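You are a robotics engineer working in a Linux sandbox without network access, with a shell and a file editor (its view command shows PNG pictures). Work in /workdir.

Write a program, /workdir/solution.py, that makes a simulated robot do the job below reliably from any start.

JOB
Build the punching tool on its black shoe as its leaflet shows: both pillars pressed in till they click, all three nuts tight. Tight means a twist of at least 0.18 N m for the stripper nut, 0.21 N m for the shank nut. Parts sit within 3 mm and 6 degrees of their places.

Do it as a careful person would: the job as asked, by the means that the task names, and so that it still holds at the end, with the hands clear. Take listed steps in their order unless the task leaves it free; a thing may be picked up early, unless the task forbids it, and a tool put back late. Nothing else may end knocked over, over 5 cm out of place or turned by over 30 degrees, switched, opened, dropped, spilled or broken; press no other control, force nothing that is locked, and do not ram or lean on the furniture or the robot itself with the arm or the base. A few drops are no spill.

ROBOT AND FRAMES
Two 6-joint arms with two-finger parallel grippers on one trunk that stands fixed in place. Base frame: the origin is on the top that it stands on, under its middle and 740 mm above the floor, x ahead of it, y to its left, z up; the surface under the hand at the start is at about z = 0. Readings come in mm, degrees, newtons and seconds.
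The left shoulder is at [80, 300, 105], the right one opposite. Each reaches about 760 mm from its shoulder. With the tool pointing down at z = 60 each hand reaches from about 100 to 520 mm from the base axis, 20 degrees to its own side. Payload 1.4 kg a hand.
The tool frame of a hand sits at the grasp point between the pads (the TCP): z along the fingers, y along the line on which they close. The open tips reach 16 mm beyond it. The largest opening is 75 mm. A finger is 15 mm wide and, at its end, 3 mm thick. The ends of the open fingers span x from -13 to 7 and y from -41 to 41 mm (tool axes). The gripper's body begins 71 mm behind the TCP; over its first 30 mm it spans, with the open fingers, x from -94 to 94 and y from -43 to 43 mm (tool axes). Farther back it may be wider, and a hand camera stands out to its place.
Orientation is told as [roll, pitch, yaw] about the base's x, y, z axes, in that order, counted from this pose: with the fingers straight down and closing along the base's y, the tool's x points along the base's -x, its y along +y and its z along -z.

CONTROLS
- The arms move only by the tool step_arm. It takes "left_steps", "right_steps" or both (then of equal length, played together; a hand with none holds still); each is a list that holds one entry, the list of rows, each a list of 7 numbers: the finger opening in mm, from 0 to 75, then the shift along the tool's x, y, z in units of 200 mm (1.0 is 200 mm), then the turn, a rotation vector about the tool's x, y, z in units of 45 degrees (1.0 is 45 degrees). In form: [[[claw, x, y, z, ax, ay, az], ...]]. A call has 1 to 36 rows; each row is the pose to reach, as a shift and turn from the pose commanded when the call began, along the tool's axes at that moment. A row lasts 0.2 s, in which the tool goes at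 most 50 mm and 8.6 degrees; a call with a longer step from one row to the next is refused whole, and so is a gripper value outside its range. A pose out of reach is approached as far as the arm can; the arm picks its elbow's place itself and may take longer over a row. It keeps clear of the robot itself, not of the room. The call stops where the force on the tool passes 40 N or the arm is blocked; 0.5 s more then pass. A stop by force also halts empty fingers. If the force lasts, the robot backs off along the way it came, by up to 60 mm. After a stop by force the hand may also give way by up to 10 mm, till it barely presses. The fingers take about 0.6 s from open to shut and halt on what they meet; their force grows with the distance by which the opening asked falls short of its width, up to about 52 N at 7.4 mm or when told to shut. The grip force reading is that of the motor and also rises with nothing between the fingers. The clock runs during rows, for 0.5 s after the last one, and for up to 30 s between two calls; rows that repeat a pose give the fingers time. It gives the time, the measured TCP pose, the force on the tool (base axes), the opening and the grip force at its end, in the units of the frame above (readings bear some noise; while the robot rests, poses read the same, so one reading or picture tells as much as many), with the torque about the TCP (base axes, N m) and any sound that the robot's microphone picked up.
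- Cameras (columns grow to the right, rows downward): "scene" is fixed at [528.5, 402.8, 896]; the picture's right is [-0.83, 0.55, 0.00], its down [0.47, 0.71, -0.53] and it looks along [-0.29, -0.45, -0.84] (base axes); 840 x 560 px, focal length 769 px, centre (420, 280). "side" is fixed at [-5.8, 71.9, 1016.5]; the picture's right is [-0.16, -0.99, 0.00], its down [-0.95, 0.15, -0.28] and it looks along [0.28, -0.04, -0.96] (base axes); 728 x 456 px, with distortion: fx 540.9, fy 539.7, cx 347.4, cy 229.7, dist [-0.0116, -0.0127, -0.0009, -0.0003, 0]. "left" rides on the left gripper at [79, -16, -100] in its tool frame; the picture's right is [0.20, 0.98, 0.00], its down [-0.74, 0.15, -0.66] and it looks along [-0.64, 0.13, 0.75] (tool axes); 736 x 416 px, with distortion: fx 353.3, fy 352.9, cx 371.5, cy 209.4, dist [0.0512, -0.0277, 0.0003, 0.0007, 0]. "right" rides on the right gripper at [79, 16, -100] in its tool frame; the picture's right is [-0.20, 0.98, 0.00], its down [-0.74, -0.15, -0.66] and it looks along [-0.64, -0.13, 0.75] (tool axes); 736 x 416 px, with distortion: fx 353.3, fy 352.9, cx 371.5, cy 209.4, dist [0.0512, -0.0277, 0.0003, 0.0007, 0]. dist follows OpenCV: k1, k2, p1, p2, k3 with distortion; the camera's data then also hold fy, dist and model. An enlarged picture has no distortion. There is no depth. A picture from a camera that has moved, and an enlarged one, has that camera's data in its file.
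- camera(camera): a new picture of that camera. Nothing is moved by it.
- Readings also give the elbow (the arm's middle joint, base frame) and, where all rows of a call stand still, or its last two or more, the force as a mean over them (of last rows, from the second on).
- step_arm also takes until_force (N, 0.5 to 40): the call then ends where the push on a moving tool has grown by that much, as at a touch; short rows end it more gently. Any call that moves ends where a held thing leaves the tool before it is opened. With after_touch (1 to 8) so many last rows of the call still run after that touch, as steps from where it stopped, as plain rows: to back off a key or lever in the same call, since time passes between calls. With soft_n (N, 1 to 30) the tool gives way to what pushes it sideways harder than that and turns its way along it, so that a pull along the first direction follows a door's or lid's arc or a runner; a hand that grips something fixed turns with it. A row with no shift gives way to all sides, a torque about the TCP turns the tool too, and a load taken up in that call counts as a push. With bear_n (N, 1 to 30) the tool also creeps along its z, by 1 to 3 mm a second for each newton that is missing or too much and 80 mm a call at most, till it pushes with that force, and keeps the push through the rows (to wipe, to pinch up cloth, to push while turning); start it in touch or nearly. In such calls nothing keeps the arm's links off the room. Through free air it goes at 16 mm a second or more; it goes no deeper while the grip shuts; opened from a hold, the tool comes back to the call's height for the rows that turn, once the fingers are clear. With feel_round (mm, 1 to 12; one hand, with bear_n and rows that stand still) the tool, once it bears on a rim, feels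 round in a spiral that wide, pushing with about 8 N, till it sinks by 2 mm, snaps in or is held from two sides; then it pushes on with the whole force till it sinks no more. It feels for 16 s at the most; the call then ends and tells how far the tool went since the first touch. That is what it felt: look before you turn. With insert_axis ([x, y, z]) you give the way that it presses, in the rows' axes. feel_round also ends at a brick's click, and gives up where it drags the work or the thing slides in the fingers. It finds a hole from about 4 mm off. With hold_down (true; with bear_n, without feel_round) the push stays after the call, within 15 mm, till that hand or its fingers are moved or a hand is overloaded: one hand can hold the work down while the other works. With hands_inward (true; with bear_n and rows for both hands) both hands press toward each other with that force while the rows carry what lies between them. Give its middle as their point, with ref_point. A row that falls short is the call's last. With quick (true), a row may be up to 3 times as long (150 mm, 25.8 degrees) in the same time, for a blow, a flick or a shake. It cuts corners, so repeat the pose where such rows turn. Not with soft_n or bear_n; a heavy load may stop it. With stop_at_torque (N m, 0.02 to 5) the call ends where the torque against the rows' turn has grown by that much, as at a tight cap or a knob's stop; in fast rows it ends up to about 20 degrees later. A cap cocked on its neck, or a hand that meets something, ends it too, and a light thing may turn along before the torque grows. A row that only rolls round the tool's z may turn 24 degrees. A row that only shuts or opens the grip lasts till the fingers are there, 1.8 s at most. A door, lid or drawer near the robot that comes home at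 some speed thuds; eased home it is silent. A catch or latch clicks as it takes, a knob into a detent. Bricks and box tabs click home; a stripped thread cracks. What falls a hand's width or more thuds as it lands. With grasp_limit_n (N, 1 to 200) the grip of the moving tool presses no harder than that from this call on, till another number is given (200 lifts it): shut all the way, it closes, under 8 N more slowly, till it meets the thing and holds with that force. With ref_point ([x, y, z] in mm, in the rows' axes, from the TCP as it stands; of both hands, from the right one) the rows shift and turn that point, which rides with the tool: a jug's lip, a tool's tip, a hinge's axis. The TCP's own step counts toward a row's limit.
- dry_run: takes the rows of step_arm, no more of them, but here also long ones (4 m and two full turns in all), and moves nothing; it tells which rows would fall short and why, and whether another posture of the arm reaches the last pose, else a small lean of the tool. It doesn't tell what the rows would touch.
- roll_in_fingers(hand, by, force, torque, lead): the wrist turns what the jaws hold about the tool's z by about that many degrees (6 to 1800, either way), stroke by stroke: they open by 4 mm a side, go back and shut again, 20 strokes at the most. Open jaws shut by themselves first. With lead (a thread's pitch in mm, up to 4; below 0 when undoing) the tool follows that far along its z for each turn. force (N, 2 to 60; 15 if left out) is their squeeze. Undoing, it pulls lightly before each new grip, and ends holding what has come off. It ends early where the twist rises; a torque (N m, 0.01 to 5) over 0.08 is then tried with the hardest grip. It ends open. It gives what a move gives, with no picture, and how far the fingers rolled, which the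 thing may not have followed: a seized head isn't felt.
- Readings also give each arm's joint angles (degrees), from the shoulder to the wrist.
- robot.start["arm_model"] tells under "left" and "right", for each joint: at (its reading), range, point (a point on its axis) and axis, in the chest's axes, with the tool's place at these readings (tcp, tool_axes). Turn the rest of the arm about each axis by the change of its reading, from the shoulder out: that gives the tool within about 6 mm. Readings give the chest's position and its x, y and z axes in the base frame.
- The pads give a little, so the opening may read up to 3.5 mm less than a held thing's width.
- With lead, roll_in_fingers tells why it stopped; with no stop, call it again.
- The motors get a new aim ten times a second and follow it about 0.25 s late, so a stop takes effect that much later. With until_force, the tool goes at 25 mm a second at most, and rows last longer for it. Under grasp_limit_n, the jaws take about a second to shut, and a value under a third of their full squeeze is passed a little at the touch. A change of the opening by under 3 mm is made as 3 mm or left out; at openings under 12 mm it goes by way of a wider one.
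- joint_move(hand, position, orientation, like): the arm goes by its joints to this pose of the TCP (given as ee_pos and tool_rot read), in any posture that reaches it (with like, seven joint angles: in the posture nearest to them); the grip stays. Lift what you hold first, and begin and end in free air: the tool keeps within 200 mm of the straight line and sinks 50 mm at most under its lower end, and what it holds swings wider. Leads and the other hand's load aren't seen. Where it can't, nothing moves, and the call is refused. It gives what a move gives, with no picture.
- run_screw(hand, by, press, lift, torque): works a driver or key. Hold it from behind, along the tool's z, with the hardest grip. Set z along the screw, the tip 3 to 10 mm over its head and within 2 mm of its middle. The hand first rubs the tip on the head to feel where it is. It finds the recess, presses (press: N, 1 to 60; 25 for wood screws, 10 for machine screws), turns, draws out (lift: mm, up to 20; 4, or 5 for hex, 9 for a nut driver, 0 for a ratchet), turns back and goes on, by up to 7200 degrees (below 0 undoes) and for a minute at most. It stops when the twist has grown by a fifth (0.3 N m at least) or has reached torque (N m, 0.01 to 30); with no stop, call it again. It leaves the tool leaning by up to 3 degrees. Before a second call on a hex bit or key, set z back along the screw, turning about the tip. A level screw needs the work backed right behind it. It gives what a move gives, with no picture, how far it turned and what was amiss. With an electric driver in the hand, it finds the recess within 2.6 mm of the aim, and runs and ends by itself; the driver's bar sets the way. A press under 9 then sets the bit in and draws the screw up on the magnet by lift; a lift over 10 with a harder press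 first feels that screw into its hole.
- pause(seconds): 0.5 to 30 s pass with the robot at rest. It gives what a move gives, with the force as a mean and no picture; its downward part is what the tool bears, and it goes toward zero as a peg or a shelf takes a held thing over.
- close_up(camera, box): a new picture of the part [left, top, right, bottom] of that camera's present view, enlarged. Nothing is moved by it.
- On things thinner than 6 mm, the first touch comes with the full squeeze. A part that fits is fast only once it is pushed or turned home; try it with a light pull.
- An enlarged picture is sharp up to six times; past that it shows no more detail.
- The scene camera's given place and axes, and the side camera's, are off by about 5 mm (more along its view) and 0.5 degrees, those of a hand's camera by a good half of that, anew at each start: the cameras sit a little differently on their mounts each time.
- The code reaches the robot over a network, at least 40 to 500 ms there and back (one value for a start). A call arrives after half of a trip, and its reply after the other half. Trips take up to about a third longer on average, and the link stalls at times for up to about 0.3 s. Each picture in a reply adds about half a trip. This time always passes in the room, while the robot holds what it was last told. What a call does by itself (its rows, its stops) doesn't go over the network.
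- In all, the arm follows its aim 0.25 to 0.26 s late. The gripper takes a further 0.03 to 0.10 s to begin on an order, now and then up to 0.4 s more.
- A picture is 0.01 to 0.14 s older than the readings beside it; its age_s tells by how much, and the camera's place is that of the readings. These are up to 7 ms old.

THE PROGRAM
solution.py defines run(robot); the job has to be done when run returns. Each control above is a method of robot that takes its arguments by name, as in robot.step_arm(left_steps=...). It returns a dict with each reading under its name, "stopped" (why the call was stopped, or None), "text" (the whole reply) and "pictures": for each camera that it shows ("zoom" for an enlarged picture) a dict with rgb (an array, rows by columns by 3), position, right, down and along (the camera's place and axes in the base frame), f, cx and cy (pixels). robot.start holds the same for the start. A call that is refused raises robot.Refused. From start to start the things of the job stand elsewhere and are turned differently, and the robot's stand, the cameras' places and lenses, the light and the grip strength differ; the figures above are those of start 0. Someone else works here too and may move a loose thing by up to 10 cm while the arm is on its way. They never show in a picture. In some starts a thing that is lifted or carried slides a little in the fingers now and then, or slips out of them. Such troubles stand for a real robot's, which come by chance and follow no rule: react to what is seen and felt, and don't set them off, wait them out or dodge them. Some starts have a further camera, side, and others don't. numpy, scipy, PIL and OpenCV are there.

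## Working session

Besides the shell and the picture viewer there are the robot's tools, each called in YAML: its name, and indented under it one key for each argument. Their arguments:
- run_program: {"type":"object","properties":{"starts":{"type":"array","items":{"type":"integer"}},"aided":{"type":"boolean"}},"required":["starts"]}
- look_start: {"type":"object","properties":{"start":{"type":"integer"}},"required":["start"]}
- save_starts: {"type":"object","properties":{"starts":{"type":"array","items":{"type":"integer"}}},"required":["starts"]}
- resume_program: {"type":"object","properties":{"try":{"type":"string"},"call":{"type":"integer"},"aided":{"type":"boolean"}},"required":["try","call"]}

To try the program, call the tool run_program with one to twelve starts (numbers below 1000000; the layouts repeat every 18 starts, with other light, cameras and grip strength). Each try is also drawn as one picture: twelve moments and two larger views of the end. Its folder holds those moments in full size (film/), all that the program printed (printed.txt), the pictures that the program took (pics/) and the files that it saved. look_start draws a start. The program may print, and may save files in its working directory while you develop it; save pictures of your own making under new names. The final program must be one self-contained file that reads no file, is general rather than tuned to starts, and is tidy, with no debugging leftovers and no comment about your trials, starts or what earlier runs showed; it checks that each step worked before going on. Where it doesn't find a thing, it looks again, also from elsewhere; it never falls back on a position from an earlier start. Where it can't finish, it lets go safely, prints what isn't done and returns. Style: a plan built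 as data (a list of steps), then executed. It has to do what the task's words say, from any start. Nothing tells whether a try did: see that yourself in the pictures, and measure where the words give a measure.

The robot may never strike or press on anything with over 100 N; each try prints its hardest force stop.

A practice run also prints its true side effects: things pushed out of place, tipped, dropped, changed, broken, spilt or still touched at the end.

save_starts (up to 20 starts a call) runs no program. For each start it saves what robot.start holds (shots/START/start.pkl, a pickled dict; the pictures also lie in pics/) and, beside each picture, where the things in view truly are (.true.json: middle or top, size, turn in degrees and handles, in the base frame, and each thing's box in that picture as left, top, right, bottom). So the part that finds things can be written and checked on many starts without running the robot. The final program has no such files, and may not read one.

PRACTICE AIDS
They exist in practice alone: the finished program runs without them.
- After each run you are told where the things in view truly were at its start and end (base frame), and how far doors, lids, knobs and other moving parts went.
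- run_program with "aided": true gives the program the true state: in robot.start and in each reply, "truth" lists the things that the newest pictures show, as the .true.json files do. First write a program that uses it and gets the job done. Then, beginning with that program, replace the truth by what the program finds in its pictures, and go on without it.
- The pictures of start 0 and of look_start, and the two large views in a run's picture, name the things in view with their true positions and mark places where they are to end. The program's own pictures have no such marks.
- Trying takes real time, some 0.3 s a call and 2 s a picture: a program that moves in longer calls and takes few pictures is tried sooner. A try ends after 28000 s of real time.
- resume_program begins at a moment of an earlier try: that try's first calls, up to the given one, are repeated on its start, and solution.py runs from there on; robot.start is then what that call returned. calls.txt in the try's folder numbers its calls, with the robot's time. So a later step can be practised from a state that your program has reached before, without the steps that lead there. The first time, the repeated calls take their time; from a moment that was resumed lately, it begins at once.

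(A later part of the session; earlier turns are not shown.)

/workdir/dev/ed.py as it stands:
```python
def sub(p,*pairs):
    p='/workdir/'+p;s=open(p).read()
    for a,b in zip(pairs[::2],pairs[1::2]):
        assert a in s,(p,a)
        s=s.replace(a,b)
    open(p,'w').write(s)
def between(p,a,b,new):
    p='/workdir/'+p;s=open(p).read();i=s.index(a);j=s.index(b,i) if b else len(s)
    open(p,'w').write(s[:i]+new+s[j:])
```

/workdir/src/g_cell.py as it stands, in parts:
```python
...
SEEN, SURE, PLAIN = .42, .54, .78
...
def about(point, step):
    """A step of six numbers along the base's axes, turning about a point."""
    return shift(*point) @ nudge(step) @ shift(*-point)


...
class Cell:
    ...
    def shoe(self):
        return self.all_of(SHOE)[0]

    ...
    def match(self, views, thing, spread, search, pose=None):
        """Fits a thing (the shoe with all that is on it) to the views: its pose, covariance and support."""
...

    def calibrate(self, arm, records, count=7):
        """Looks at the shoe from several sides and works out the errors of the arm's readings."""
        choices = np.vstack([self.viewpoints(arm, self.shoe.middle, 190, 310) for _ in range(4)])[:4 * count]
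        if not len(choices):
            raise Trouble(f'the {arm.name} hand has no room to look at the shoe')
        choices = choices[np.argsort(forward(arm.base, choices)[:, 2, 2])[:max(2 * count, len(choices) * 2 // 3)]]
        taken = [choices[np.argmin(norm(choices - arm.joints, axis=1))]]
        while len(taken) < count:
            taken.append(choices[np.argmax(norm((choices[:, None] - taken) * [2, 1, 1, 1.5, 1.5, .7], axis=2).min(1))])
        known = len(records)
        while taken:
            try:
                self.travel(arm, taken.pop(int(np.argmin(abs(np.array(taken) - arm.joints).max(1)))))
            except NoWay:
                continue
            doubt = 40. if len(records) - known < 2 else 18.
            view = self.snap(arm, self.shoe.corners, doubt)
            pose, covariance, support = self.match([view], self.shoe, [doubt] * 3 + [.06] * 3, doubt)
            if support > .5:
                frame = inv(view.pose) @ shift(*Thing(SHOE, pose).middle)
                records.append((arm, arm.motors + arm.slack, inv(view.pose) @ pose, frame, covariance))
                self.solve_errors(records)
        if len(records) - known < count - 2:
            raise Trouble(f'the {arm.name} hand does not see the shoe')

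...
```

```bash
cd /workdir && cat src/d_view.py && grep -n "def get_bearings" -A45 src/gs_survey.py; cat dev/ph.py
```

```text
# ---------------------------------------------------------------- pictures and fitting shapes to them

class Lens:
    """A camera without its picture. pose is the camera's: x right, y down, z ahead."""

    def __init__(self, picture):
        self.f, self.centre = picture['f'], np.array([picture['cx'], picture['cy']]) - .5
        self.size = np.array(picture['rgb'].shape[1::-1])
        axes = np.array([picture['right'], picture['down'], picture['along']]).T
        self.pose = self.given = pose_of(Rotation.from_matrix(axes).as_matrix(), picture['position'])
        self.screens = []  # (shape, its pose from the camera, margin) of the robot's own parts
        self.greys = []  # the table's colour in the wide views so far

    def project(self, points):
        """Pixels of points that are given in the camera's frame."""
        return self.f * points[..., :2] / np.maximum(points[..., 2:], 1.) + self.centre

    def box_round(self, points, margin):
        """The part of the picture, for a close-up, that holds the points and margin mm round them."""
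        pixels = self.project(points)
        low, high = pixels.min(0).clip(0, self.size), pixels.max(0).clip(0, self.size)
        span = high - low + 2 * margin * self.f / max(np.median(points[:, 2]), 50)
        half = self.size / 2 * np.clip((span / self.size).max(), 1 / 6, 1)
        middle = ((low + high) / 2).clip(half, self.size - half)
        return np.rint(np.r_[middle - half, middle + half]).astype(int).tolist()

    def shows(self, points, screens=(), border=3, whole=False):
        pixels = self.project(points)
        seen = (points[:, 2] > 10) & ((pixels > border) & (pixels < self.size - 1 - border)).all(1)
        for shape, pose, margin in () if whole else [*self.screens, *screens]:
            if seen.any():
                back = inv(pose)
                seen[seen] = ~shape.hides(back[:3, 3], carry(back, points[seen]), margin)
        return seen

    def outline(self, shape, pose, screens=(), whole=False):
        """The visible edge points of a shape at a pose (from the camera), their pixels and normals."""
        points, tangents = shape.edges(inv(pose)[:3, 3])
        ahead = carry(pose, points)
        seen = slice(None) if whole else self.shows(ahead, screens)
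        points, ahead, tangents = points[seen], ahead[seen], tangents[seen] @ pose[:3, :3].T
        along = tangents[:, :2] - ahead[:, :2] * tangents[:, 2:] / ahead[:, 2:]
        keep = norm(along, axis=1) > .25
        return points[keep], ahead[keep], unit(along[keep, ::-1] * [-1, 1])


def cells_of(pixels, scale, chart):
    """Rows and columns of the pixels in a chart that has cells of scale x scale pixels and a rim of one cell."""
    cells = np.rint((pixels - scale // 2) / scale + 1).astype(int)
    return cells[..., 1].clip(0, chart.shape[0] - 1), cells[..., 0].clip(0, chart.shape[1] - 1)


TINTS = np.float32([[0, 1, 0], [1, -1, 1], [0, 0, -1]])  # from red, green and blue to brightness, redness, yellowness


class View(Lens):
    """One picture, free of distortion."""

    def __init__(self, picture):
        super().__init__(picture)
        rgb = picture['rgb']
        if picture.get('dist') is not None:
            lens = np.array([[self.f, 0, self.centre[0]], [0, picture['fy'], self.centre[1]], [0, 0, 1]])
            plain = lens.copy()
            plain[1, 1] = self.f
            rgb = cv2.undistort(rgb, lens, np.array(picture['dist'], float), None, plain)
        self.image = np.log(rgb.astype(np.float32) + 14)
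        self.grey = np.median(self.image[:len(rgb) // 2:5, ::5] @ TINTS, (0, 1))  # the table's colour
        self.answers = {}

    def find_edges(self, pixels, normals, reach):
        """For each pixel, the offset along its normal to the likeliest edge, and that edge's clearness."""
        stride = max(1., reach / 14)
        count = int(np.ceil(reach / stride)) + 3
        image = self.blurred(.6 * round(stride) + .15)
        offsets = np.arange(-count, count + 1) * stride
        grid = (pixels[:, None, None] + offsets[:, None, None] * normals[:, None, None]
                + np.arange(-3, 4)[:, None] * stride * (normals[:, ::-1] * [1, -1])[:, None, None])
        grid = grid.reshape(len(pixels), -1, 2).astype(np.float32)
        samples = cv2.remap(image, grid, None, cv2.INTER_LINEAR, borderMode=cv2.BORDER_REPLICATE)
        profile = samples.reshape(len(pixels), len(offsets), -1, 3).mean(2)
        slope = norm(profile[:, 2:] - profile[:, :-2], axis=2)
        before, middle, after = slope[:, :-2], slope[:, 1:-1], slope[:, 2:]
        floor = max(.045, 2.2 * np.percentile(slope, 30))
        clear = np.where((middle >= before) & (middle > after), middle ** 2 / (middle ** 2 + floor ** 2), 0)
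        offsets = offsets[2:-2]
        best = np.argmax(clear * middle ** .25 * np.exp(-.7 * (offsets / reach) ** 2), 1)
        pick = np.arange(len(pixels)), best
        bend = np.minimum(before[pick] - 2 * middle[pick] + after[pick], -1e-6)
        return offsets[best] + stride * np.clip((before[pick] - after[pick]) / (2 * bend), -.5, .5), clear[pick]

    def blurred(self, sigma):
        if sigma not in self.answers:
            self.answers[sigma] = cv2.GaussianBlur(self.image, (0, 0), sigma)
        return self.answers[sigma]

    @functools.lru_cache(1)
    def tints(self):
        """The colour of each pixel."""
        return cv2.GaussianBlur(self.image, (0, 0), 1.15) @ TINTS - self.grey

    def has_colour(self, colour, zoom):
        """A chart of the pixels that have this colour; steel also has to shine out of its surroundings."""
        off = self.tints() - np.float32(colour)
        same = (abs(off[..., 0]) < .65) & (norm(off[..., 1:], axis=2) < .1 + .3 * norm(colour[1:]))
        if colour is STEEL:
            same &= cv2.morphologyEx(off[..., 0], cv2.MORPH_TOPHAT, np.ones((int(28 * zoom),) * 2)) > .14
        return np.pad(same.astype(np.float32), 1)

    def edge_maps(self, scale):
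        """How clearly an edge runs through each cell of scale x scale pixels, for 8 directions."""
        if ('edges', scale) not in self.answers:
            image = cv2.GaussianBlur(self.image, (0, 0), .55 * scale + .25)
            image = image[scale // 2::scale, scale // 2::scale]
            gx, gy = (cv2.Sobel(image, cv2.CV_32F, k, 1 - k) / 4 for k in (1, 0))
            floor = max(.08, 2.5 * float(np.median(norm(gx, axis=2))))
            maps = []
            for angle in np.arange(8) * np.pi / 8:
                cos, sin = np.float32(np.cos(angle)), np.float32(np.sin(angle))
                across = ((gx * cos + gy * sin) ** 2).sum(2)
                along = ((gy * cos - gx * sin) ** 2).sum(2)
                clear = (across - 2 * along).clip(0) / (across + along + floor ** 2)
                maps.append(np.pad(clear - .5 * cv2.blur(clear, (11, 11)), 1))
            self.answers['edges', scale] = np.array(maps, np.float32)
        return self.answers['edges', scale]

    def edge_score(self, pixels, normals, scale):
        """Looks up the edge maps; pixels outside the picture count as no edge."""
        direction = np.rint(np.arctan2(normals[..., 1], normals[..., 0]) * 8 / np.pi).astype(int) % 8
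        maps = self.edge_maps(scale)
        return maps[direction, *cells_of(pixels, scale, maps[0])]

    def best_slide(self, outlines, reach):
        """The shift in the picture, of up to reach pixels, that lays the outlines best on its edges."""
        pixels = self.project(np.vstack([o[1] for o in outlines]))
        normals = np.vstack([o[2] for o in outlines])
        if len(pixels) < 8:
            return np.zeros(2)
        thin, scale = 1 + len(pixels) // 260, int(np.clip(reach // 22, 2, 6))
        steps = np.arange(-int(reach / scale), int(reach / scale) + 1) * scale
        slides = np.stack(np.meshgrid(steps, steps), -1).reshape(-1, 2)
        score = self.edge_score(pixels[::thin] + slides[:, None], normals[::thin], scale).mean(1)
        return slides[np.argmax(score * (1 - .2 * (norm(slides, axis=1) / reach) ** 2))].astype(float)


class FixedCamera:
    """A camera that stands in the room."""

    def __init__(self, robot, name):
        self.name, self.lens = name, Lens(robot.start['pictures'][name])
        self.eye = self.lens.given

    def locate(self, view):
        view.pose = self.eye


def sides(pixels):
    """Which points of an outline lie in its left, its right, its front and its rear half."""
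    offsets = pixels - pixels.mean(0)
    along, across = np.linalg.svd(offsets, full_matrices=False)[2] @ offsets.T
    return [sign * (2 * way - way.min() - way.max()) >= 0 for way in (across, along) for sign in (-1, 1)]


class Sighting:
    """A shape in a view; place(x) gives its pose from the camera for the unknowns x."""

    def __init__(self, view, shape, screens, place):
        self.view, self.shape, self.place, self.screens = view, shape, place, screens
        self.support, self.count = 0., 0  # the share of its outline's points that lie on edges, and their number
        self.hits = self.places = None  # for each point, how well it does, and where it is across the view in mm

    def even_support(self, leeway):
        """The support, cut down where it rests on edges that fall together, or on one half of the outline."""
        if not self.support:
            return 0.
        weights = 1 / KDTree(self.places).query_ball_point(self.places, 1.3, return_length=True)
        halves = [np.average(self.hits[side], weights=weights[side]) + leeway for side in sides(self.places)]
        return min(self.support, np.average(self.hits, weights=weights) + .06, *halves)

    def outline(self, x):
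        return self.view.outline(self.shape, self.place(x), self.screens)

    def equations(self, x, reach, slide=None):
        """Rows of the linearised fit in mm: their gradients, misses and clearness."""
        view, pose = self.view, self.place(x)
        points, ahead, normals = self.outline(x)
        self.count, self.support = len(points), 0.
        if len(points) < 4:
            return np.zeros((0, len(x))), np.zeros(0), np.zeros(0), np.zeros(0)
        size = ahead[:, 2] / view.f
        if slide is None:
            miss, clear = view.find_edges(view.project(ahead), normals, max(2., reach / np.median(size)))
        else:
            miss, clear = normals @ slide, np.ones(len(points))
        push = np.c_[normals, -np.sum(normals * ahead[:, :2], 1) / ahead[:, 2]] @ pose[:3, :3]
        back = inv(pose)
        change = np.array([back @ self.place(x + step) - np.eye(4) for step in np.eye(len(x)) * 1e-5]) * 1e5
        twist = np.c_[change[:, :3, 3], change[:, 2, 1], change[:, 0, 2], change[:, 1, 0]]
        self.hits, self.places = clear * (abs(miss) < np.maximum(1.2, .5 / size)), view.project(ahead) * size.mean()
        self.support = self.hits.mean()
        return np.c_[push, np.cross(points, push)] @ twist.T, miss * size, clear, np.hypot(.2, .5 * size)


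def joint_support(sightings, least):
    """The support of several sightings together; it counts for less if they have fewer than least points."""
    return sum(s.support * s.count for s in sightings) / max(sum(s.count for s in sightings), least)


NARROW = (3., 2., 1.2, .8, .6)
WIDE = (6., 4.5, *NARROW)


def fit(sightings, start, spread, search=0., reaches=NARROW):
    """Moves the unknowns till the shapes lie on the pictures' edges.

    spread is how uncertain the start is (deviations or a covariance), search how far in mm the
    shapes may lie from it in the pictures. Gives the unknowns and their covariance.
    """
    start = np.array(start, float)
    prior = inv(np.diag(np.square(spread)) if np.ndim(spread) == 1 else spread)
    x, known = start, prior
    for reach in ([None] if search else []) + list(reaches):
        slides = {}
        for view in {s.view for s in sightings} if reach is None else ():
            outlines = [s.outline(x) for s in sightings if s.view is view]
            depths = np.concatenate([o[1][:, 2] for o in outlines])
            if len(depths):
                slides[view] = view.best_slide(outlines, search * view.f / np.median(depths))
        rows = [s.equations(x, reach, slides.get(s.view)) for s in sightings]
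        share = np.concatenate([np.full(len(r[1]), 25 / (25 + len(r[1]))) for r in rows])
        gradient, miss, clear, noise = (np.concatenate(column) for column in zip(*rows))
        step = np.zeros(len(x))
        for narrowing in (1., .6, .4, .3):
            scale = np.maximum(noise, (reach or 8.) * narrowing)
            left = miss - gradient @ step
            weight = share * clear / (1 + (left / scale) ** 2) ** 2 / np.maximum(noise, .4 * scale) ** 2
            known = prior + gradient.T @ (weight[:, None] * gradient)
            step = np.linalg.solve(known, prior @ (start - x) + gradient.T @ (weight * miss))
        x = x + step
    for sighting in sightings:
        sighting.equations(x, .6)
    return x, inv(known)
304:def get_bearings(cell):
305-    """Finds the shoe and the leaflet, and learns on the shoe by how much the arms' readings are off."""
306-    doubted = cell.all_of(SHOE)
307-    cell.things = [thing for thing in cell.things if thing.kind in (POLE, FOOT)]
308-    for arm in cell.arms:
309-        cell.calibrate_mount(arm)
310-        cell.park(arm)
311-    cell.things.append(spot_shoe(cell, cell.things, doubted))
312-    cell.things.append(spot_leaflet(cell))
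313-    x = cell.things[-1].pose[0, 3] - 15
314-    cell.fences.update({BACKDROP: shift(x), WALL: shift(x + LEAFLET.size[0])})
315-    records = []
316-    for arm in cell.arms:
317-        cell.calibrate(arm, records)
318-        cell.park(arm)
from harness import *
def pic(run,n):
    d=json.load(open(f'/workdir/runs/{run}/pics/{n:03d}_zoom.json'));d['rgb']=np.array(Image.open(f'/workdir/runs/{run}/pics/{n:03d}_zoom.png').convert('RGB'));return d
class Fake:
    Refused=Exception
    def __init__(s,st,run): s.start=pickle.load(open(f'/workdir/shots/{st}/start.pkl','rb'));s.run=run;s.n=1
    def close_up(s,**k): return {'pictures':{'zoom':pic(s.run,s.n)}}
def setup(st,run):
    r=Fake(st,run);c=Cell(r)
    for a,n in zip(c.arms,sorted(int(f.split('/')[-1][:-9]) for f in glob.glob(f'/workdir/runs/{run}/pics/*zoom.png'))): r.n=n;c.calibrate_mount(a)
    return r,c
if __name__=='__main__':
  ims=[]
  for st,k,ns in((148,1,(640,644,647)),(151,0,(899,903,906))):
    r,c=setup(st,f'063_start{st}');a=c.arms[k]
    for n in ns:
        r.n=n;v=c.snap(a,np.zeros((2,3)))
        if n==ns[0]:
            tilt=angle_between(a.tool[:3,2],-UP);g=min((g for g in grasps_for(PUNCH)),key=lambda g:abs(g.tilt-tilt));print('tilt',tilt/DEG,g.tilt/DEG)
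        hold=inv(g.hand);middle=hold[:3,:3]@PUNCH.middle+hold[:3,3];o=[]
        for sw,opt in [(0,([4,2,4,.008,.015,.015],4))]+[(s,([8,1,8,.008,.15,.015],16,WIDE)) for s in np.linspace(-.3,.3,7)]:
            s=Sighting(v,PUNCH.shape,(),lambda x:inv(a.mount)@about(middle,x)@hold);x,_=fit([s],[0,0,0,0,sw,0],*opt)
            o.append((s.support-.15*abs(x[4]),s.count,x))
        print(st,n,[(round(float(p),2),q,round(float(x[4]),2)) for p,q,x in o])
        for j,x in enumerate((o[0][2],max(o[1:],key=lambda t:t[0])[2])):
            f=f'/tmp/h{n}_{j}.png';Image.fromarray(judged(v,PUNCH.shape,a.tool@about(middle,x)@hold)).save(f);ims.append(f)
  os.system('/workdir/dev/py /workdir/mont.py 4 460 1 '+' '.join(ims))
```

```bash
cd /workdir && cat src/j_skills.py
```

```text
# ---------------------------------------------------------------- taking parts and setting them down

def best_tool(cell, arm, grasp, thing, pose, rise, carried, inertia=.5):
    """The tool pose and opening for a grasp of a thing at this pose; inertia favours the arm's present posture."""
    options = Options(arm, [grasp], pose, cell.all_but(thing), rise, carried)
    best = np.argmin(options.cost[0] + inertia * options.detour[0])
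    if not np.isfinite(options.cost[0, best]):
        raise NoWay(f'the {arm.name} hand has no room to hold the {thing.kind.name}')
    return options.tools[0, best], options.opening[0, best]


def check_hold(arm, view):
    """Measures how the part lies in the fingers: as it was gripped, or else where it has slid or swung to."""
    thing, hold = arm.held, arm.gripped
    middle = hold[:3, :3] @ thing.kind.middle + hold[:3, 3]
    expected = 1 + len(view.outline(thing.kind.shape, inv(arm.mount) @ hold)[0])

    def fitted(swung, *options):
        sighting = Sighting(view, thing.kind.shape, (), lambda x: inv(arm.mount) @ about(middle, x) @ hold)
        x, _ = fit([sighting], [0, 0, 0, 0, swung, 0], *options)
        shown = np.clip(sighting.count / expected, .3, 1.4)  # a pose that hides its edges proves less
        return (min(sighting.support, .5) + max(sighting.support - .5, 0) * shown - .15 * abs(x[4]),
                about(middle, x) @ hold)

    support, hold_now = fitted(0, [4, 2, 4, .008, .015, .015], 4)
    to_beat = support + (.25 if arm.grasp.blind else .04 if thing.kind is PUNCH else .15 if thing.kind.round else .1)
    slid = [fitted(swung, [8, 1, 8, .008, .15, .015], 16, WIDE) for swung in np.linspace(-.3, .3, 7) if to_beat < .92]
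    if any(other > to_beat for other, _ in slid):
        support, hold_now = max(slid, key=lambda pair: pair[0])
        arm.gripped, arm.grasp = hold_now, copy.copy(arm.grasp)
        arm.grasp.hand = inv(hold_now)
    if support < .4:
        raise Trouble(f'the {thing.kind.name} is not seen in the fingers')
    arm.hold, thing.pose = hold_now, arm.tool @ hold_now


def reach_for(cell, arm, thing, grasp):
    """Brings the open fingers round a part and gives the tool's pose, or None if the part was not quite there."""
    cell.park(cell.other(arm))
    tool, opening = best_tool(cell, arm, grasp, thing, levelled(thing), APPROACH, False)
    cell.travel(arm, joints_for(arm.base, backed_off(tool, APPROACH)), opening)
    expected = thing.middle
    if not cell.look_at(arm, thing, 12):
        if not inspect(cell, thing):
            cell.lose(thing)
        return None
    if norm(thing.middle - expected) > 8:
        return None
    cell.look_round(arm, thing, carry(tool, hand_balls(arm.name, round(opening))[:, :3]))
    tool, opening = best_tool(cell, arm, grasp, thing, levelled(thing), APPROACH, False, inertia=20)
    tool = thing.pose @ inv(levelled(thing)) @ tool
    way = joints_for(arm.base, np.array([backed_off(tool, rise) for rise in (42, 30, 20, 10, 0)]))
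    if not abs(way[0] - arm.joints).max() < 12 * DEG or np.isnan(way).any():
        return None
    arm.follow(way, 10, opening)
    return tool


def take(cell, arm, thing, grasp):
    """Picks a part up. Tells False, with the hand empty, if the grasp has to be planned anew."""
    try:
        tool = reach_for(cell, arm, thing, grasp)
    except NoWay:
        return False
    if tool is None:
        return False
    arm.heard = cell.other(arm).heard = ''
    arm.grip(0, grasp_limit_n=200)
    if abs(arm.width + .6 - grasp.width) > 2.2:
        raise Trouble(f'the fingers missed the {thing.kind.name}')
    thing.pose, propped = tool @ inv(grasp.hand), thing.propped
    arm.held, arm.grasp, thing.propped, thing.trust = thing, grasp, False, 0.
    arm.hold = arm.gripped = inv(arm.tool) @ thing.pose
    try:
        arm.draw_off(shift(z=APPROACH - 8) @ arm.tool, 15)
        check_hold(arm, cell.snap(arm, thing.corners, 8))
    except Trouble:
        if not arm.has_lost_hold:  # what it holds is stuck, or is not as expected, so it is put back
            arm.draw_off(shift(z=1) @ tool, 10)
            thing.propped = propped
            let_go(arm, APPROACH)
        raise
    return True


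def lined_up(arm, tool, target):
    """The tool pose near this one that brings the held part onto the target's axis."""
    part = tool @ arm.hold
    if arm.held.kind.round:
        target = pose_of((swing(part[:3, 2], target[:3, 2]) @ part)[:3, :3], target[:3, 3])
    elif target[:3, 0] @ part[:3, 0] < 0:
        target = target @ turn('z', np.pi)
    return target @ inv(arm.hold)


def sink(arm, force, way, **options):
    """Lets the hand go straight down by up to way mm, pressing with this force."""
    down = (arm.tool[:3, :3].T @ -UP).tolist()
    return arm.play(np.tile(arm.aim, (int(np.clip(5 + way / 2.4, 5, 36)), 1)),
                    bear_n=force, insert_axis=down, **options)


def let_go(arm, rise):
    arm.held = None
    arm.reset_aim()
    arm.grip(min(arm.width + 10, 75))
    arm.draw_off(backed_off(arm.tool, rise), 10)


@replanning
def bring_over(cell, arm, rests):
    """Carries the held part to just above the easiest of these resting poses, and gives that one.

    A part that has slid in the fingers may have to be let go a little higher, or with one end raised.
    """
    thing = arm.held
    for rise, lean in ((0, 0), (5, 0), (12, 0), (20, 0), (20, .4), (28, .55)):
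        poses = shift(z=rise) @ np.array(rests) @ about(thing.kind.middle, [0, 0, 0, 0, -lean, 0])
        costs = [Options(arm, [arm.grasp], pose, cell.all_but(thing), 30, True).best[0] for pose in poses]
        if np.isfinite(costs).any():
            break
    rest = poses[np.argmin(costs)]
    tool = lined_up(arm, best_tool(cell, arm, arm.grasp, thing, rest, 30, True)[0], rest)
    cell.travel(arm, joints_for(arm.base, shift(z=30) @ tool))
    with contextlib.suppress(Trouble):
        check_hold(arm, cell.snap(arm, thing.corners, 8))
    arm.vet(arm.aims_for(arm.line_to(lined_up(arm, tool, rest)), 10))
    arm.slide(shift(z=5) @ lined_up(arm, tool, rest), 10)
    return rests[np.argmin(costs)]


def set_down(cell, arm, rests):
    """Lays or stands the held part on the table."""
    thing, rest = arm.held, bring_over(cell, arm, rests)
    sink(arm, 3, thing.middle[2] - Thing(thing.kind, rest).middle[2])
    thing.pose = rest
    let_go(arm, APPROACH)
    if not cell.look_at(arm, thing, 12) and not inspect(cell, thing):
        cell.lose(thing)


def circle(arm, tool, radius):
    """Lets the held part bear lightly on what stops it, and moves it in a spiral round this pose, out and back.

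    The arm trails most as it reaches out and draws in, so the spiral is stretched that way.
    """
    phase, out = np.linspace(0, np.pi, 60)[:, None], unit(tool[:2, 3] - arm.base[:2, 3])
    spiral = radius * np.sin(phase) * (1.8 * np.cos(10 * phase) * out + np.sin(10 * phase) * [-out[1], out[0]])
    arm.reset_aim()
    arm.play(arm.aims_for(joints_for(arm.base, shift(*spiral.T) @ tool), .92 * radius, bearing=2.5)[:36])


class Insertion:
    """A held part on its way down to a seat on the shoe, which it begins to enter lead_in mm higher."""

    def __init__(self, cell, arm, seat, lead_in):
        self.cell, self.arm, self.thing, self.seat, self.lead_in = cell, arm, arm.held, seat, lead_in
        self.tool = best_tool(cell, arm, arm.grasp, self.thing, cell.shoe.pose @ seat, lead_in + HOVER, True)[0]
        self.aside = np.eye(4)

    def over(self, rise):
        """The tool's pose with the part this high over its seat."""
        return lined_up(self.arm, self.tool, self.cell.shoe.pose @ self.aside @ shift(z=rise) @ self.seat)

    @property
    def height(self):
        return (inv(self.cell.shoe.pose @ self.seat) @ self.thing.pose)[2, 3]

    @property
    def miss(self):
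        step = step_of(inv(self.over(self.height) @ self.arm.hold) @ self.thing.pose)
        return norm(step[:2]) + abs(step[5]) * self.thing.kind.size[0] / 3 * (not self.thing.kind.round)

    def look(self, measure_shoe):
        """Measures the part and the shoe in one picture."""
        view = self.cell.snap(self.arm, np.vstack([self.cell.shoe.corners, self.thing.corners]), 6)
        check_hold(self.arm, view)
        measure_shoe(view)

    def line_up(self):
        """Brings the part to just above its way in, by two looks. A part that hides the shoe is first held aside."""
        cell, arm, hides = self.cell, self.arm, self.thing.kind.size[0] >= SHOE.size[0]
        if hides:
            arm.draw_off(self.over(self.lead_in + HOVER) @ shift(y=-3 * CAMERA_Y[arm.name]), 12)
        self.look(cell.find_shoe)
        arm.slide(self.over(self.lead_in + HOVER - 6), 8 if hides else 5)
        self.look(cell.follow_shoe if hides else cell.find_shoe)
        arm.slide(self.over(self.lead_in + 3), 5)
        for _ in range(3):
            if self.miss > 1:
                rises = self.lead_in + np.array([7, 5, 3])
                arm.follow(joints_for(arm.base, np.array([self.over(rise) for rise in rises])), 3)

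    def feel_in(self):
        """Lowers the part, and circles it wherever it sticks. Tells whether it has reached its seat."""
        arm, drop = self.arm, self.thing.kind.drop
        arm.play(arm.aims_for(arm.line_to(self.over(self.lead_in - 5)), 2))
        for radius, force in ((0, 4), (2.8, 4), (3.8, 6), (4.8, 8)):
            if radius:
                circle(arm, self.over(self.height - 1), radius)
            if self.miss > 6.5:
                return False
            if drop <= self.height < self.lead_in - 3.5:
                sink(arm, force, self.height)
            if self.height < drop:
                return True
        return self.height < min(self.lead_in - 7, self.lead_in / 2.5, 14)

    def lift(self):
        self.arm.reset_aim()
        self.arm.draw_off(shift(z=self.lead_in + HOVER - self.height) @ self.arm.tool, 8)


@replanning
def insert(cell, arm, seat, lead_in):
    """Sets the held part on its seat; where it does not go in, it is tried again a little aside."""
    insertion, thing = Insertion(cell, arm, seat, lead_in), arm.held
    cell.travel(arm, joints_for(arm.base, insertion.over(lead_in + HOVER)))
    arm.vet(arm.aims_for(arm.line_to(insertion.over(-2)), 10))
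    for aside in ((0, 0), (1.5, 0), (-.8, 1.3), (-.8, -1.3)):
        insertion.aside = shift(*aside)
        insertion.line_up()
        if insertion.feel_in():
            thing.seat, thing.pose = seat, cell.shoe.pose @ seat
            return let_go(arm, APPROACH)
        insertion.lift()
    raise Trouble(f'the {thing.kind.name} does not go onto its seat')


# ---------------------------------------------------------------- pressing and screwing

@replanning
def press_home(cell, pillar):
    """Presses on a pillar's top with the shut fingers till it clicks."""
    stances = [Grasp(PILLAR, PILLAR.size[2], 0, 0, tilt * DEG) for tilt in (0, -12, 12)]
    for stance in stances:
        stance.hand = stance.hand @ shift(x=4 * np.sign(stance.tilt))
    arm, stance = min(itertools.product(cell.arms, stances), key=lambda pair: 12 * abs(pair[1].tilt) + Options(
        pair[0], pair[1:], pillar.pose, cell.all_but(pillar), HOVER, True).best[0])
    cell.park(cell.other(arm))
    touch = inv(cell.shoe.pose) @ best_tool(cell, arm, stance, pillar, pillar.pose, HOVER, True)[0]
    cell.travel(arm, joints_for(arm.base, shift(z=HOVER) @ cell.shoe.pose @ touch), 0)
    cell.find_shoe(cell.snap(arm, np.vstack([cell.shoe.corners, pillar.corners]), 6))
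    home = joints_for(arm.base, shift(z=-2) @ cell.shoe.pose @ touch)
    pushes = np.array([arm.aims_for([home], 40, bearing=force)[-1] for force in range(0, 41, 4)])
    arm.vet(pushes)
    arm.slide(shift(z=3) @ cell.shoe.pose @ touch, 6)
    for reached, push in enumerate(pushes):
        reply = arm.play([push, push])
        if cell.clicked or reply['stopped'] or arm.force[2] > 34:
            break
    if not reply['stopped']:
        arm.play(pushes[reached::-1])
    arm.reset_aim()
    arm.draw_off(shift(z=HOVER) @ cell.shoe.pose @ touch, 10)
    if not cell.clicked:
        raise Trouble('the pillar does not click')


def widest_sweep(cell, nut, opening):
    """The arm and the lean of its hand that turn the nut farthest in one stroke, and the spins, clockwise."""
    spins, ways = np.arange(360, -360, -5) * DEG, []
    for arm, tilt in itertools.product(cell.arms, np.array([0, -10, 10, -20, 20]) * DEG):
        hand = Grasp(nut.kind, nut.kind.knurl + 5, 0, 5, tilt).hand
        tools = nut.pose @ turn('z', spins) @ hand
        q = joints_for(arm.base, np.array([shift(z=-8) @ tools, shift(z=4) @ tools, shift(z=HOVER) @ tools]))
        free = (arm.spare(q) > [[2 * DEG], [2 * DEG], [0]]).all(0)
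        if free.any():
            centres, radii = body_balls(arm, q[1, free], opening)
            free[free] = gaps(centres, radii, cell.all_but(nut)).min(1) > 2
        runs = np.split(np.arange(len(spins)), np.flatnonzero(np.diff(free)) + 1)
        ways += [(np.ptp(spins[run]) - 3 * abs(tilt), arm, hand, spins[run])
                 for run in runs if free[run[0]] and len(run) > 12]
    if not ways:
        raise NoWay(f'no hand can turn the {nut.kind.name}')
    return max(ways, key=lambda way: way[0])[1:]


class Screwing:
    """A hand that turns a nut about the nut's own axis, stroke by stroke."""

    def __init__(self, cell, nut, seat, pitch):
        self.cell, self.nut, self.seat, self.pitch = cell, nut, seat, pitch
        self.wide = nut.kind.size[0] + 16
        self.arm, self.hand, self.spins = widest_sweep(cell, nut, self.wide)

    def tools(self, spins, drop=0.):
        return (self.cell.shoe.pose @ self.nut.seat @ shift(z=-np.linspace(0, drop, len(spins)))
                @ turn('z', spins) @ self.hand)

    def go_in(self):
        cell, arm = self.cell, self.arm
        cell.park(cell.other(arm))
        cell.travel(arm, joints_for(arm.base, shift(z=HOVER) @ self.tools(self.spins)[0]), self.wide)
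        cell.find_shoe(cell.snap(arm, np.vstack([cell.shoe.corners, self.nut.corners]), 6))
        sweep = self.tools(self.spins)
        arm.vet(arm.aims_for(joints_for(arm.base, np.vstack([sweep, shift(z=-7) @ sweep[::-1]])), 20))
        arm.slide(sweep[0], 8)

    def shut(self, force):
        self.arm.grip(0, grasp_limit_n=force)
        if abs(self.arm.width + 2 - self.nut.kind.size[0]) > 3.5:
            raise Trouble(f'the fingers missed the {self.nut.kind.name}')

    def go_back(self):
        """Lets go and turns back, a little higher, so that the fingertips don't catch on what is under the nut."""
        arm = self.arm
        arm.grip(self.wide)
        path = joints_for(arm.base, shift(z=np.arange(len(self.spins)).clip(0, 4)) @ self.tools(self.spins))
        arm.play(arm.aims_for(path[np.argmin(abs(path - arm.joints).max(1))::-1], 20, 22 * DEG), quick=True)

    def run(self):
        """One quick stroke with a light grip. Tells whether the nut held against it."""
        arm, nut = self.arm, self.nut
        self.shut(25)
        drop = min(self.pitch * np.ptp(self.spins) / (2 * np.pi), nut.seat[2, 3] - self.seat[2, 3])
        aims = arm.aims_for(joints_for(arm.base, self.tools(self.spins, drop)), 40, 16 * DEG)
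        held = 'torque' in (arm.play(aims, stop_at_torque=.15, quick=True)['stopped'] or '')
        nut.seat = shift(z=-drop * (not held)) @ nut.seat
        self.go_back()
        return held

    def wring(self, torque):
        """Turns in small steps with the full grip. Tells whether the twist passed the torque by a margin."""
        arm, twists = self.arm, [0.]
        self.shut(200)
        for tool in self.tools(self.spins[0] - np.arange(1, 20) * 3 * DEG):
            aim = arm.aims_for([joints_for(arm.base, tool)], 40)[-1]
            twists.append(arm.play([aim, aim])[arm.name + '_ft_torque'][2])
            if min(twists[-2:]) > torque + .14:
                break
        self.go_back()
        return np.minimum(twists[1:], twists[:-1]).max() > torque + .09


@replanning
def screw_down(cell, nut, seat, pitch, torque):
    """Runs a nut down its thread to this seat and tightens it by the torque."""
    hand = Screwing(cell, nut, seat, pitch)
    hand.go_in()
    turns = (nut.seat[2, 3] - seat[2, 3]) / pitch + 3
    tight = any(hand.run() and hand.wring(torque) for _ in range(int(turns * 2 * np.pi / np.ptp(hand.spins)) + 1))
    if tight:
        nut.seat, nut.pose, nut.fast = seat, cell.shoe.pose @ seat, True
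    hand.arm.draw_off(shift(z=HOVER + 5) @ hand.arm.tool, 10)
    if not tight:
        raise Trouble(f'the {nut.kind.name} does not get tight')
```

```bash
cd /workdir && cat > /tmp/e.py <<'EOF'
from ed import *
sub('src/g_cell.py',
'''    def calibrate(self, arm, records, count=7):''',
'''    def sight_shoe(self, view, doubt):
        """Fits the shoe in the view of a hand whose readings may be off by doubt mm and by some degrees."""
        spread = np.array([doubt] * 3 + [.06] * 3)
        best = self.match([view], self.shoe, spread, doubt)
        for guess in self.rng.normal(size=(24, 6)) * spread * [.4, .4, .4, 1, 1, 1]:
            if best[2] < PLAIN:
                other = self.match([view], self.shoe, spread, doubt, about(self.shoe.middle, guess) @ self.shoe.pose)
                best = other if other[2] > max(best[2], .6) else best
        return best

    def calibrate(self, arm, records, count=7):''',
'''            pose, covariance, support = self.match([view], self.shoe, [doubt] * 3 + [.06] * 3, doubt)
''','''            pose, covariance, support = self.sight_shoe(view, doubt)
''')
EOF
dev/py /tmp/e.py; ls shots | tr '\n' ' '; echo; ls runs | grep -E '^07[0-9]' | tr '\n' ' '; cat runs/077_start182/pics/015_zoom.json; cat dev/harness.py | head -60
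```

```text
0 1 10 1000 1001 1002 1003 1004 1005 1006 1007 1008 1009 1010 1011 1012 1013 1014 1015 1016 1017 1018 1019 11 12 13 14 145 148 15 151 155 16 167 17 182 183 2 3 4 5 6 7 8 9 
070_start160 071_start154 072_start160 073_start160 074_start160 075_start155 075_start160 075_start164 075_start165 075_start166 075_start167 075_start168 075_start169 075_start170 075_start171 075_start172 075_start173 077_start167 077_start174 077_start175 077_start176 077_start177 077_start178 077_start179 077_start180 077_start181 077_start182 077_start183 077_start184 {"position": [117.8, 229.5, 225.2], "right": [0.2273, 0.8802, -0.4167], "down": [0.7883, 0.085, 0.6095], "along": [0.5718, -0.467, -0.6744], "f": 504.6, "cx": 376.0, "cy": 295.3, "age_s": 0.041}"""Practice only: logging proxy, overlays, checkpoints, truth."""
import sys,pickle,json,glob,time,os,io
sys.path.insert(0,'/workdir/dev');sys.path.insert(0,'/workdir')
from load import load
load(globals())
from mont import mont
from PIL import Image
np.set_printoptions(suppress=True,linewidth=200,precision=2)
LOG=None;DRY=0;G=globals()
def log(*a):
    global LOG
    if LOG is None: LOG=open('log.txt','a')
    print(*a,file=LOG,flush=True)
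def say(*a): print(*a,flush=True);log('>>',*a)
class Proxy:
    def __init__(s,robot): s.r=robot;s.start=robot.start;s.Refused=robot.Refused;s.n=0;s.truth=[];s.t=robot.start.get('time_s',0);s.last=robot.start;s.real=0
    def __getattr__(s,name):
        f=getattr(s.r,name)
        def call(**kw):
            t=time.time();r=f(**kw);s.n+=1;s.real+=time.time()-t
            if 'truth' in r and r.get('pictures'): s.truth=r['truth']
            if 'time_s' in r:
                s.t=r['time_s'];s.last=r;h=kw.get('hand') or ('left' if 'left_steps' in kw else 'right')
                extra=[l for l in r['text'].split('\n') if not l.startswith(('time_s','left_','right_','chest')) and 'joints allow' not in l]
                log(s.n,name,h,'t',s.t,'rows',len(kw.get(h+'_steps',[[]])[0]),{k:v for k,v in kw.items() if 'steps' not in k and k not in('hand','position','orientation')} or '',r[h+'_ee_pos'],r[h+'_tool_rot'],'F',r[h+'_force'],'T',r[h+'_ft_torque'],'w',r[h+'_width'],r[h+'_grip_force'],r['stopped'] or '',' | '.join(extra))
            elif name=='dry_run':
                s.n-=DRY
                if 'every row' not in r['text']: log(s.n,'VET',r['text'][:250].replace('\n',' '))
            else: log(s.n,name,kw)
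            return r
        return call
KINDS={k.name:k for k in G.values() if isinstance(k,Kind)}
KINDS['row of the leaflets']=BACKDROP
NAMES={'die shoe':SHOE,'die spring':SPRING,'round die':DIE,'stripper bar':BAR,'punch plate':PLATE,'round punch':PUNCH,'guide pillar':PILLAR,'stripper nut':NUT,'shank nut':SHANK}
def true_pose(t):
    k=NAMES[t['name']];c=t['centre'];yaw=t['yaw']*DEG
    if t['tilt']>45:
        p=on_table(k.lying,0,0,yaw+(np.pi if k is SHANK else 0));m=p[:3,:3]@k.middle+p[:3,3];return shift(c[0]-m[0],c[1]-m[1])@p
    return shift(c[0],c[1],t['foot_top_z'][0])@turn('z',yaw+(np.pi/2 if k is BAR else 0))
def truth_things(truth):
    out=[Thing(NAMES[t['name']],true_pose(t)) for t in truth if t['name'] in NAMES]
    p=[t for t in out if t.kind is PUNCH][0].pose[:3,3]
    return out+[Thing(RACK,on_table(RACK.standing,p[0],p[1],np.pi/2)),Thing(LEAFLET,shift(p[0]+115,p[1]-199)),Thing(LEAFLET,shift(p[0]+112,p[1]+395))]
def layout_truth(n):
    T={}
    for f in glob.glob(f'/workdir/shots/{n%18}/pics/*.true.json'):
        for t in json.load(open(f))['things']: T[(t['name'],tuple(t['centre']))]=t
    return list(T.values())
def start_number(): return int(os.getcwd().split('start')[-1].split('_')[0])
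def rgb_of(view,gamma=.7): return np.ascontiguousarray((255*((np.exp(view.image)-14).clip(0,255)/255)**gamma).astype('uint8'))
def draw(im,view,shape,pose,screens=(),col=(0,255,0)):
    p,a,n=view.outline(shape,pose,screens)
    for u in view.project(a): cv2.circle(im,(int(u[0]*16),int(u[1]*16)),14,col,-1,cv2.LINE_AA,4)
    return im
CUR={}
def watch():
    f0=G['fit']
    def fit(sightings,start,*a,**k):
        x,C=f0(sightings,start,*a,**k)
        if CUR.get('mute'): return x,C
```

```bash
cd /workdir && ls runs/077_start174/pics | head -40 | tr '\n' ' '; echo; head -40 runs/077_start174/calls.txt | cut -c1-120; sed -n 1,120p src/e_arm.py
```

```text
000_left.json 000_left.png 000_right.json 000_right.png 000_scene.json 000_scene.png 000_side.json 000_side.png 001_zoom.json 001_zoom.png 004_zoom.json 004_zoom.png 008_zoom.json 008_zoom.png 009_zoom.json 009_zoom.png 010_zoom.json 010_zoom.png 012_zoom.json 012_zoom.png 016_zoom.json 016_zoom.png 020_zoom.json 020_zoom.png 023_zoom.json 023_zoom.png 027_zoom.json 027_zoom.png 031_zoom.json 031_zoom.png 035_zoom.json 035_zoom.png 038_zoom.json 038_zoom.png 045_zoom.json 045_zoom.png 048_zoom.json 048_zoom.png 052_zoom.json 052_zoom.png 
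1 0.2 s close_up
2 1.1 s dry_run
3 3.3 s step_arm
4 3.7 s close_up
5 4.5 s dry_run
6 7.0 s step_arm
7 7.3 s close_up
8 7.9 s close_up
9 14.2 s close_up
10 14.8 s close_up
11 27.0 s dry_run
12 30.3 s step_arm
13 30.7 s close_up
14 31.6 s dry_run
15 34.4 s step_arm
16 34.7 s close_up
17 35.7 s dry_run
18 38.5 s step_arm
19 38.9 s close_up
20 40.2 s dry_run
21 42.1 s step_arm
22 42.5 s close_up
23 43.6 s dry_run
24 45.8 s step_arm
25 46.1 s close_up
26 47.5 s dry_run
27 54.6 s step_arm
28 55.0 s close_up
29 56.4 s dry_run
30 58.5 s step_arm
31 58.9 s close_up
32 60.3 s dry_run
33 64.0 s step_arm
34 64.7 s dry_run
35 68.2 s step_arm
36 68.5 s close_up
37 70.9 s dry_run
38 73.0 s step_arm
39 73.4 s close_up
40 75.7 s dry_run


# ---------------------------------------------------------------- driving an arm

FRICTION_LAG = np.array([.15, .2, .25, .25, .2, .17]) * DEG
STIFFNESS = np.array([80, 80, 80, 40, 10, 10])  # N m a radian
PLAY = np.array([.11, 0, 0, 0, 0, 0]) * DEG
ERROR_USUAL = np.r_[np.zeros(6), np.array([0, .05, .3, .2]) * DEG, np.zeros(5)]
ERROR_SPREAD = np.r_[np.array([.5, .7, .7, 2, 2, 2, .04, .05, .2, .2]) * DEG, 7, 7, 2, .6 * DEG, .6 * DEG]
LINK_WEIGHTS = [(1, (0, 0, 130), -11.8 * UP), (2, (-45, 0, 130), -9.8 * UP), (3, (0, 0, 40), -4.4 * UP),
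                (4, (0, 0, 20), -3.9 * UP), (5, (-35, 0, -95), -6.9 * UP)]
UPPER_ARM_SHAPE = Shape(99.).lathe([(48, -30), (48, UPPER_ARM + 40)])
FOREARM_SHAPE = Shape(99.).lathe([(45, -30), (45, FOREARM[1] + 30)], x=-55)


def joint_torques(q, loads):
    """What these loads (link, place on it, force in N) put on each joint, in N m."""
    frames = links(np.eye(4), q)
    out = np.zeros(np.shape(q))
    for link, place, force in loads:
        point = carry(frames[link], np.array([place]))[..., 0, :]
        for joint, axis in enumerate((2, 1, 1, 1, 0, 2)[:link + 1]):
            frame = frames[min(joint, 4)]
            out[..., joint] += np.sum(np.cross(point - frame[..., :3, 3], force) * frame[..., :3, axis], -1) / 1000
    return out


GUARDED_HAND = np.vstack([beads((-84, -36, -69), (-13, -36, -69), (-13, 36, -69), (-84, 36, -69), radius=25, pitch=40),
                          beads((-20, -25, -35), (-20, 25, -35), radius=18, pitch=60),
                          [(-8, -21, 6, 6), (-8, 21, 6, 6), (-44, 0, -140, 21)]])
GUARDED_POLE = np.vstack([[(0, 0, 38, 55)], beads((-2, 0, 80), (-142, 0, 460), radius=32, pitch=35)])
GUARDED_FOOT = beads((0, -75, -95), (0, 75, -95), radius=54, pitch=35)
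GUARDED_TURRET = np.vstack([[(25, 0, 0, 48)], beads((0, 0, -90), (0, 0, 27), radius=45, pitch=30)])
GUARDED_UPPER_ARM = beads((-4, 0, 35), (-4, 0, 260), radius=48, pitch=35)


def guard_room(side, motors):
    """About how many mm the hand has left before the robot stops it short of its own body."""
    def placed(frame, balls):
        return carry(frame, balls[:, :3]), balls[:, 3]

    def apart(one, other):
        squares = sum((one[0][..., :, None, k] - other[0][..., None, :, k]) ** 2 for k in range(3))
        return (np.sqrt(squares) - one[1][:, None] - other[1]).min((-1, -2))

    shoulder = shift(*SHOULDERS[side])
    turret, upper, _, wrist, _, tool = links(shoulder, motors)
    hand = placed(tool, np.vstack([GUARDED_HAND, (78, CAMERA_Y[side], -113, 17)]))
    wrist = placed(wrist, np.array([(0, 0, 45, 42)]))
    trunk = placed(np.eye(4), GUARDED_POLE), placed(turret, GUARDED_TURRET)
    return np.min([apart(*pair) for pair in itertools.product((hand, wrist), trunk)]
                  + [apart(hand, placed(upper, GUARDED_UPPER_ARM)), apart(hand, placed(shoulder, GUARDED_FOOT))], 0)


class Arm:
    """One arm. Its readings are off by errors: six joint offsets, four sags, its base's shift and lean."""

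    def __init__(self, robot, name):
        self.robot, self.name = robot, name
        self.errors, self.given_base = ERROR_USUAL, shift(*SHOULDERS[name])
        self.held = self.grasp = None  # the thing in the fingers, and the way it is held
        self.hold = self.gripped = None  # its pose in the tool frame: as last seen, and as it was gripped
        self.heard = ''
        self.barred = np.zeros((0, 6))  # joint angles that the robot has turned down
        self.motors, self.slack = None, np.zeros(6)  # slack: where the links lie within their gears' play
        self.take_in(robot.start)
        self.aim, self.opening = self.motors, 75.
        self.lens = Lens(robot.start['pictures'][name])
        self.mount = self.given_mount = inv(self.reading) @ self.lens.given

    def take_in(self, reply):
        roll, pitch, yaw = np.radians(reply[self.name + '_tool_rot'])
        self.take_reading(shift(*reply[self.name + '_ee_pos'])
                          @ turn('z', yaw) @ turn('y', pitch) @ turn('x', roll) @ TOOL_DOWN)
        self.width, self.force = reply[self.name + '_width'], np.array(reply[self.name + '_force'])
        self.heard += ' '.join(re.findall('heard: .*', reply.get('text', '')))
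        return reply

    def take_reading(self, pose):
        self.reading = pose
        self.turn_motors(joints_for(self.given_base, pose))
        if self.held:
            self.held.pose = self.tool @ self.hold

    def turn_motors(self, motors):
        if self.motors is not None:
            self.slack = np.clip(self.slack + self.motors - motors, -PLAY, PLAY)
        self.motors = motors

    def error(self, q, errors=None):
        errors = self.errors if errors is None else errors
        return errors[:6] + np.r_[0, errors[6:10], 0] * joint_torques(q, LINK_WEIGHTS)

    def spare(self, q):
        """By how many radians the arm is clear of its ends, its own body and what is barred, at true joint angles."""
        motors = q - self.errors[:6]
        spare = np.array(np.minimum(joint_room(q) + 2 * DEG, joint_room(motors)))
        near = spare > -9 * DEG
        barred = norm(q[near][:, None] - self.barred, axis=2).min(1, initial=9) - 4 * DEG
        spare[near] = np.min([spare[near], barred, (2 + guard_room(self.name, motors[near]) / 3) * DEG], 0)
        return spare

    def base_for(self, errors):
        return self.given_base @ nudge(np.r_[errors[10:], 0])

    @property
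    def base(self):
        return self.base_for(self.errors)

    @property
    def joints(self):
        return self.motors + self.slack + self.error(self.motors)

    @property
    def tool(self):
        return forward(self.base, self.joints)

    @property
    def eye(self):
        return self.tool @ self.mount
```

save_starts:
  starts: [174,175,176,177,178,179,180,181,184]

```text
shots/174: start.pkl, pics/000_scene.true.json, pics/000_right.true.json, pics/000_left.true.json, pics/000_side.true.json
shots/175: start.pkl, pics/000_scene.true.json, pics/000_right.true.json, pics/000_left.true.json, pics/000_side.true.json
shots/176: start.pkl, pics/000_scene.true.json, pics/000_right.true.json, pics/000_left.true.json, pics/000_side.true.json
shots/177: start.pkl, pics/000_scene.true.json, pics/000_right.true.json, pics/000_left.true.json, pics/000_side.true.json
shots/178: start.pkl, pics/000_scene.true.json, pics/000_right.true.json, pics/000_left.true.json, pics/000_side.true.json
shots/179: start.pkl, pics/000_scene.true.json, pics/000_right.true.json, pics/000_left.true.json, pics/000_side.true.json
shots/180: start.pkl, pics/000_scene.true.json, pics/000_right.true.json, pics/000_left.true.json, pics/000_side.true.json
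shots/181: start.pkl, pics/000_scene.true.json, pics/000_right.true.json, pics/000_left.true.json, pics/000_side.true.json
shots/184: start.pkl, pics/000_scene.true.json, pics/000_right.true.json, pics/000_left.true.json, pics/000_side.true.json
```

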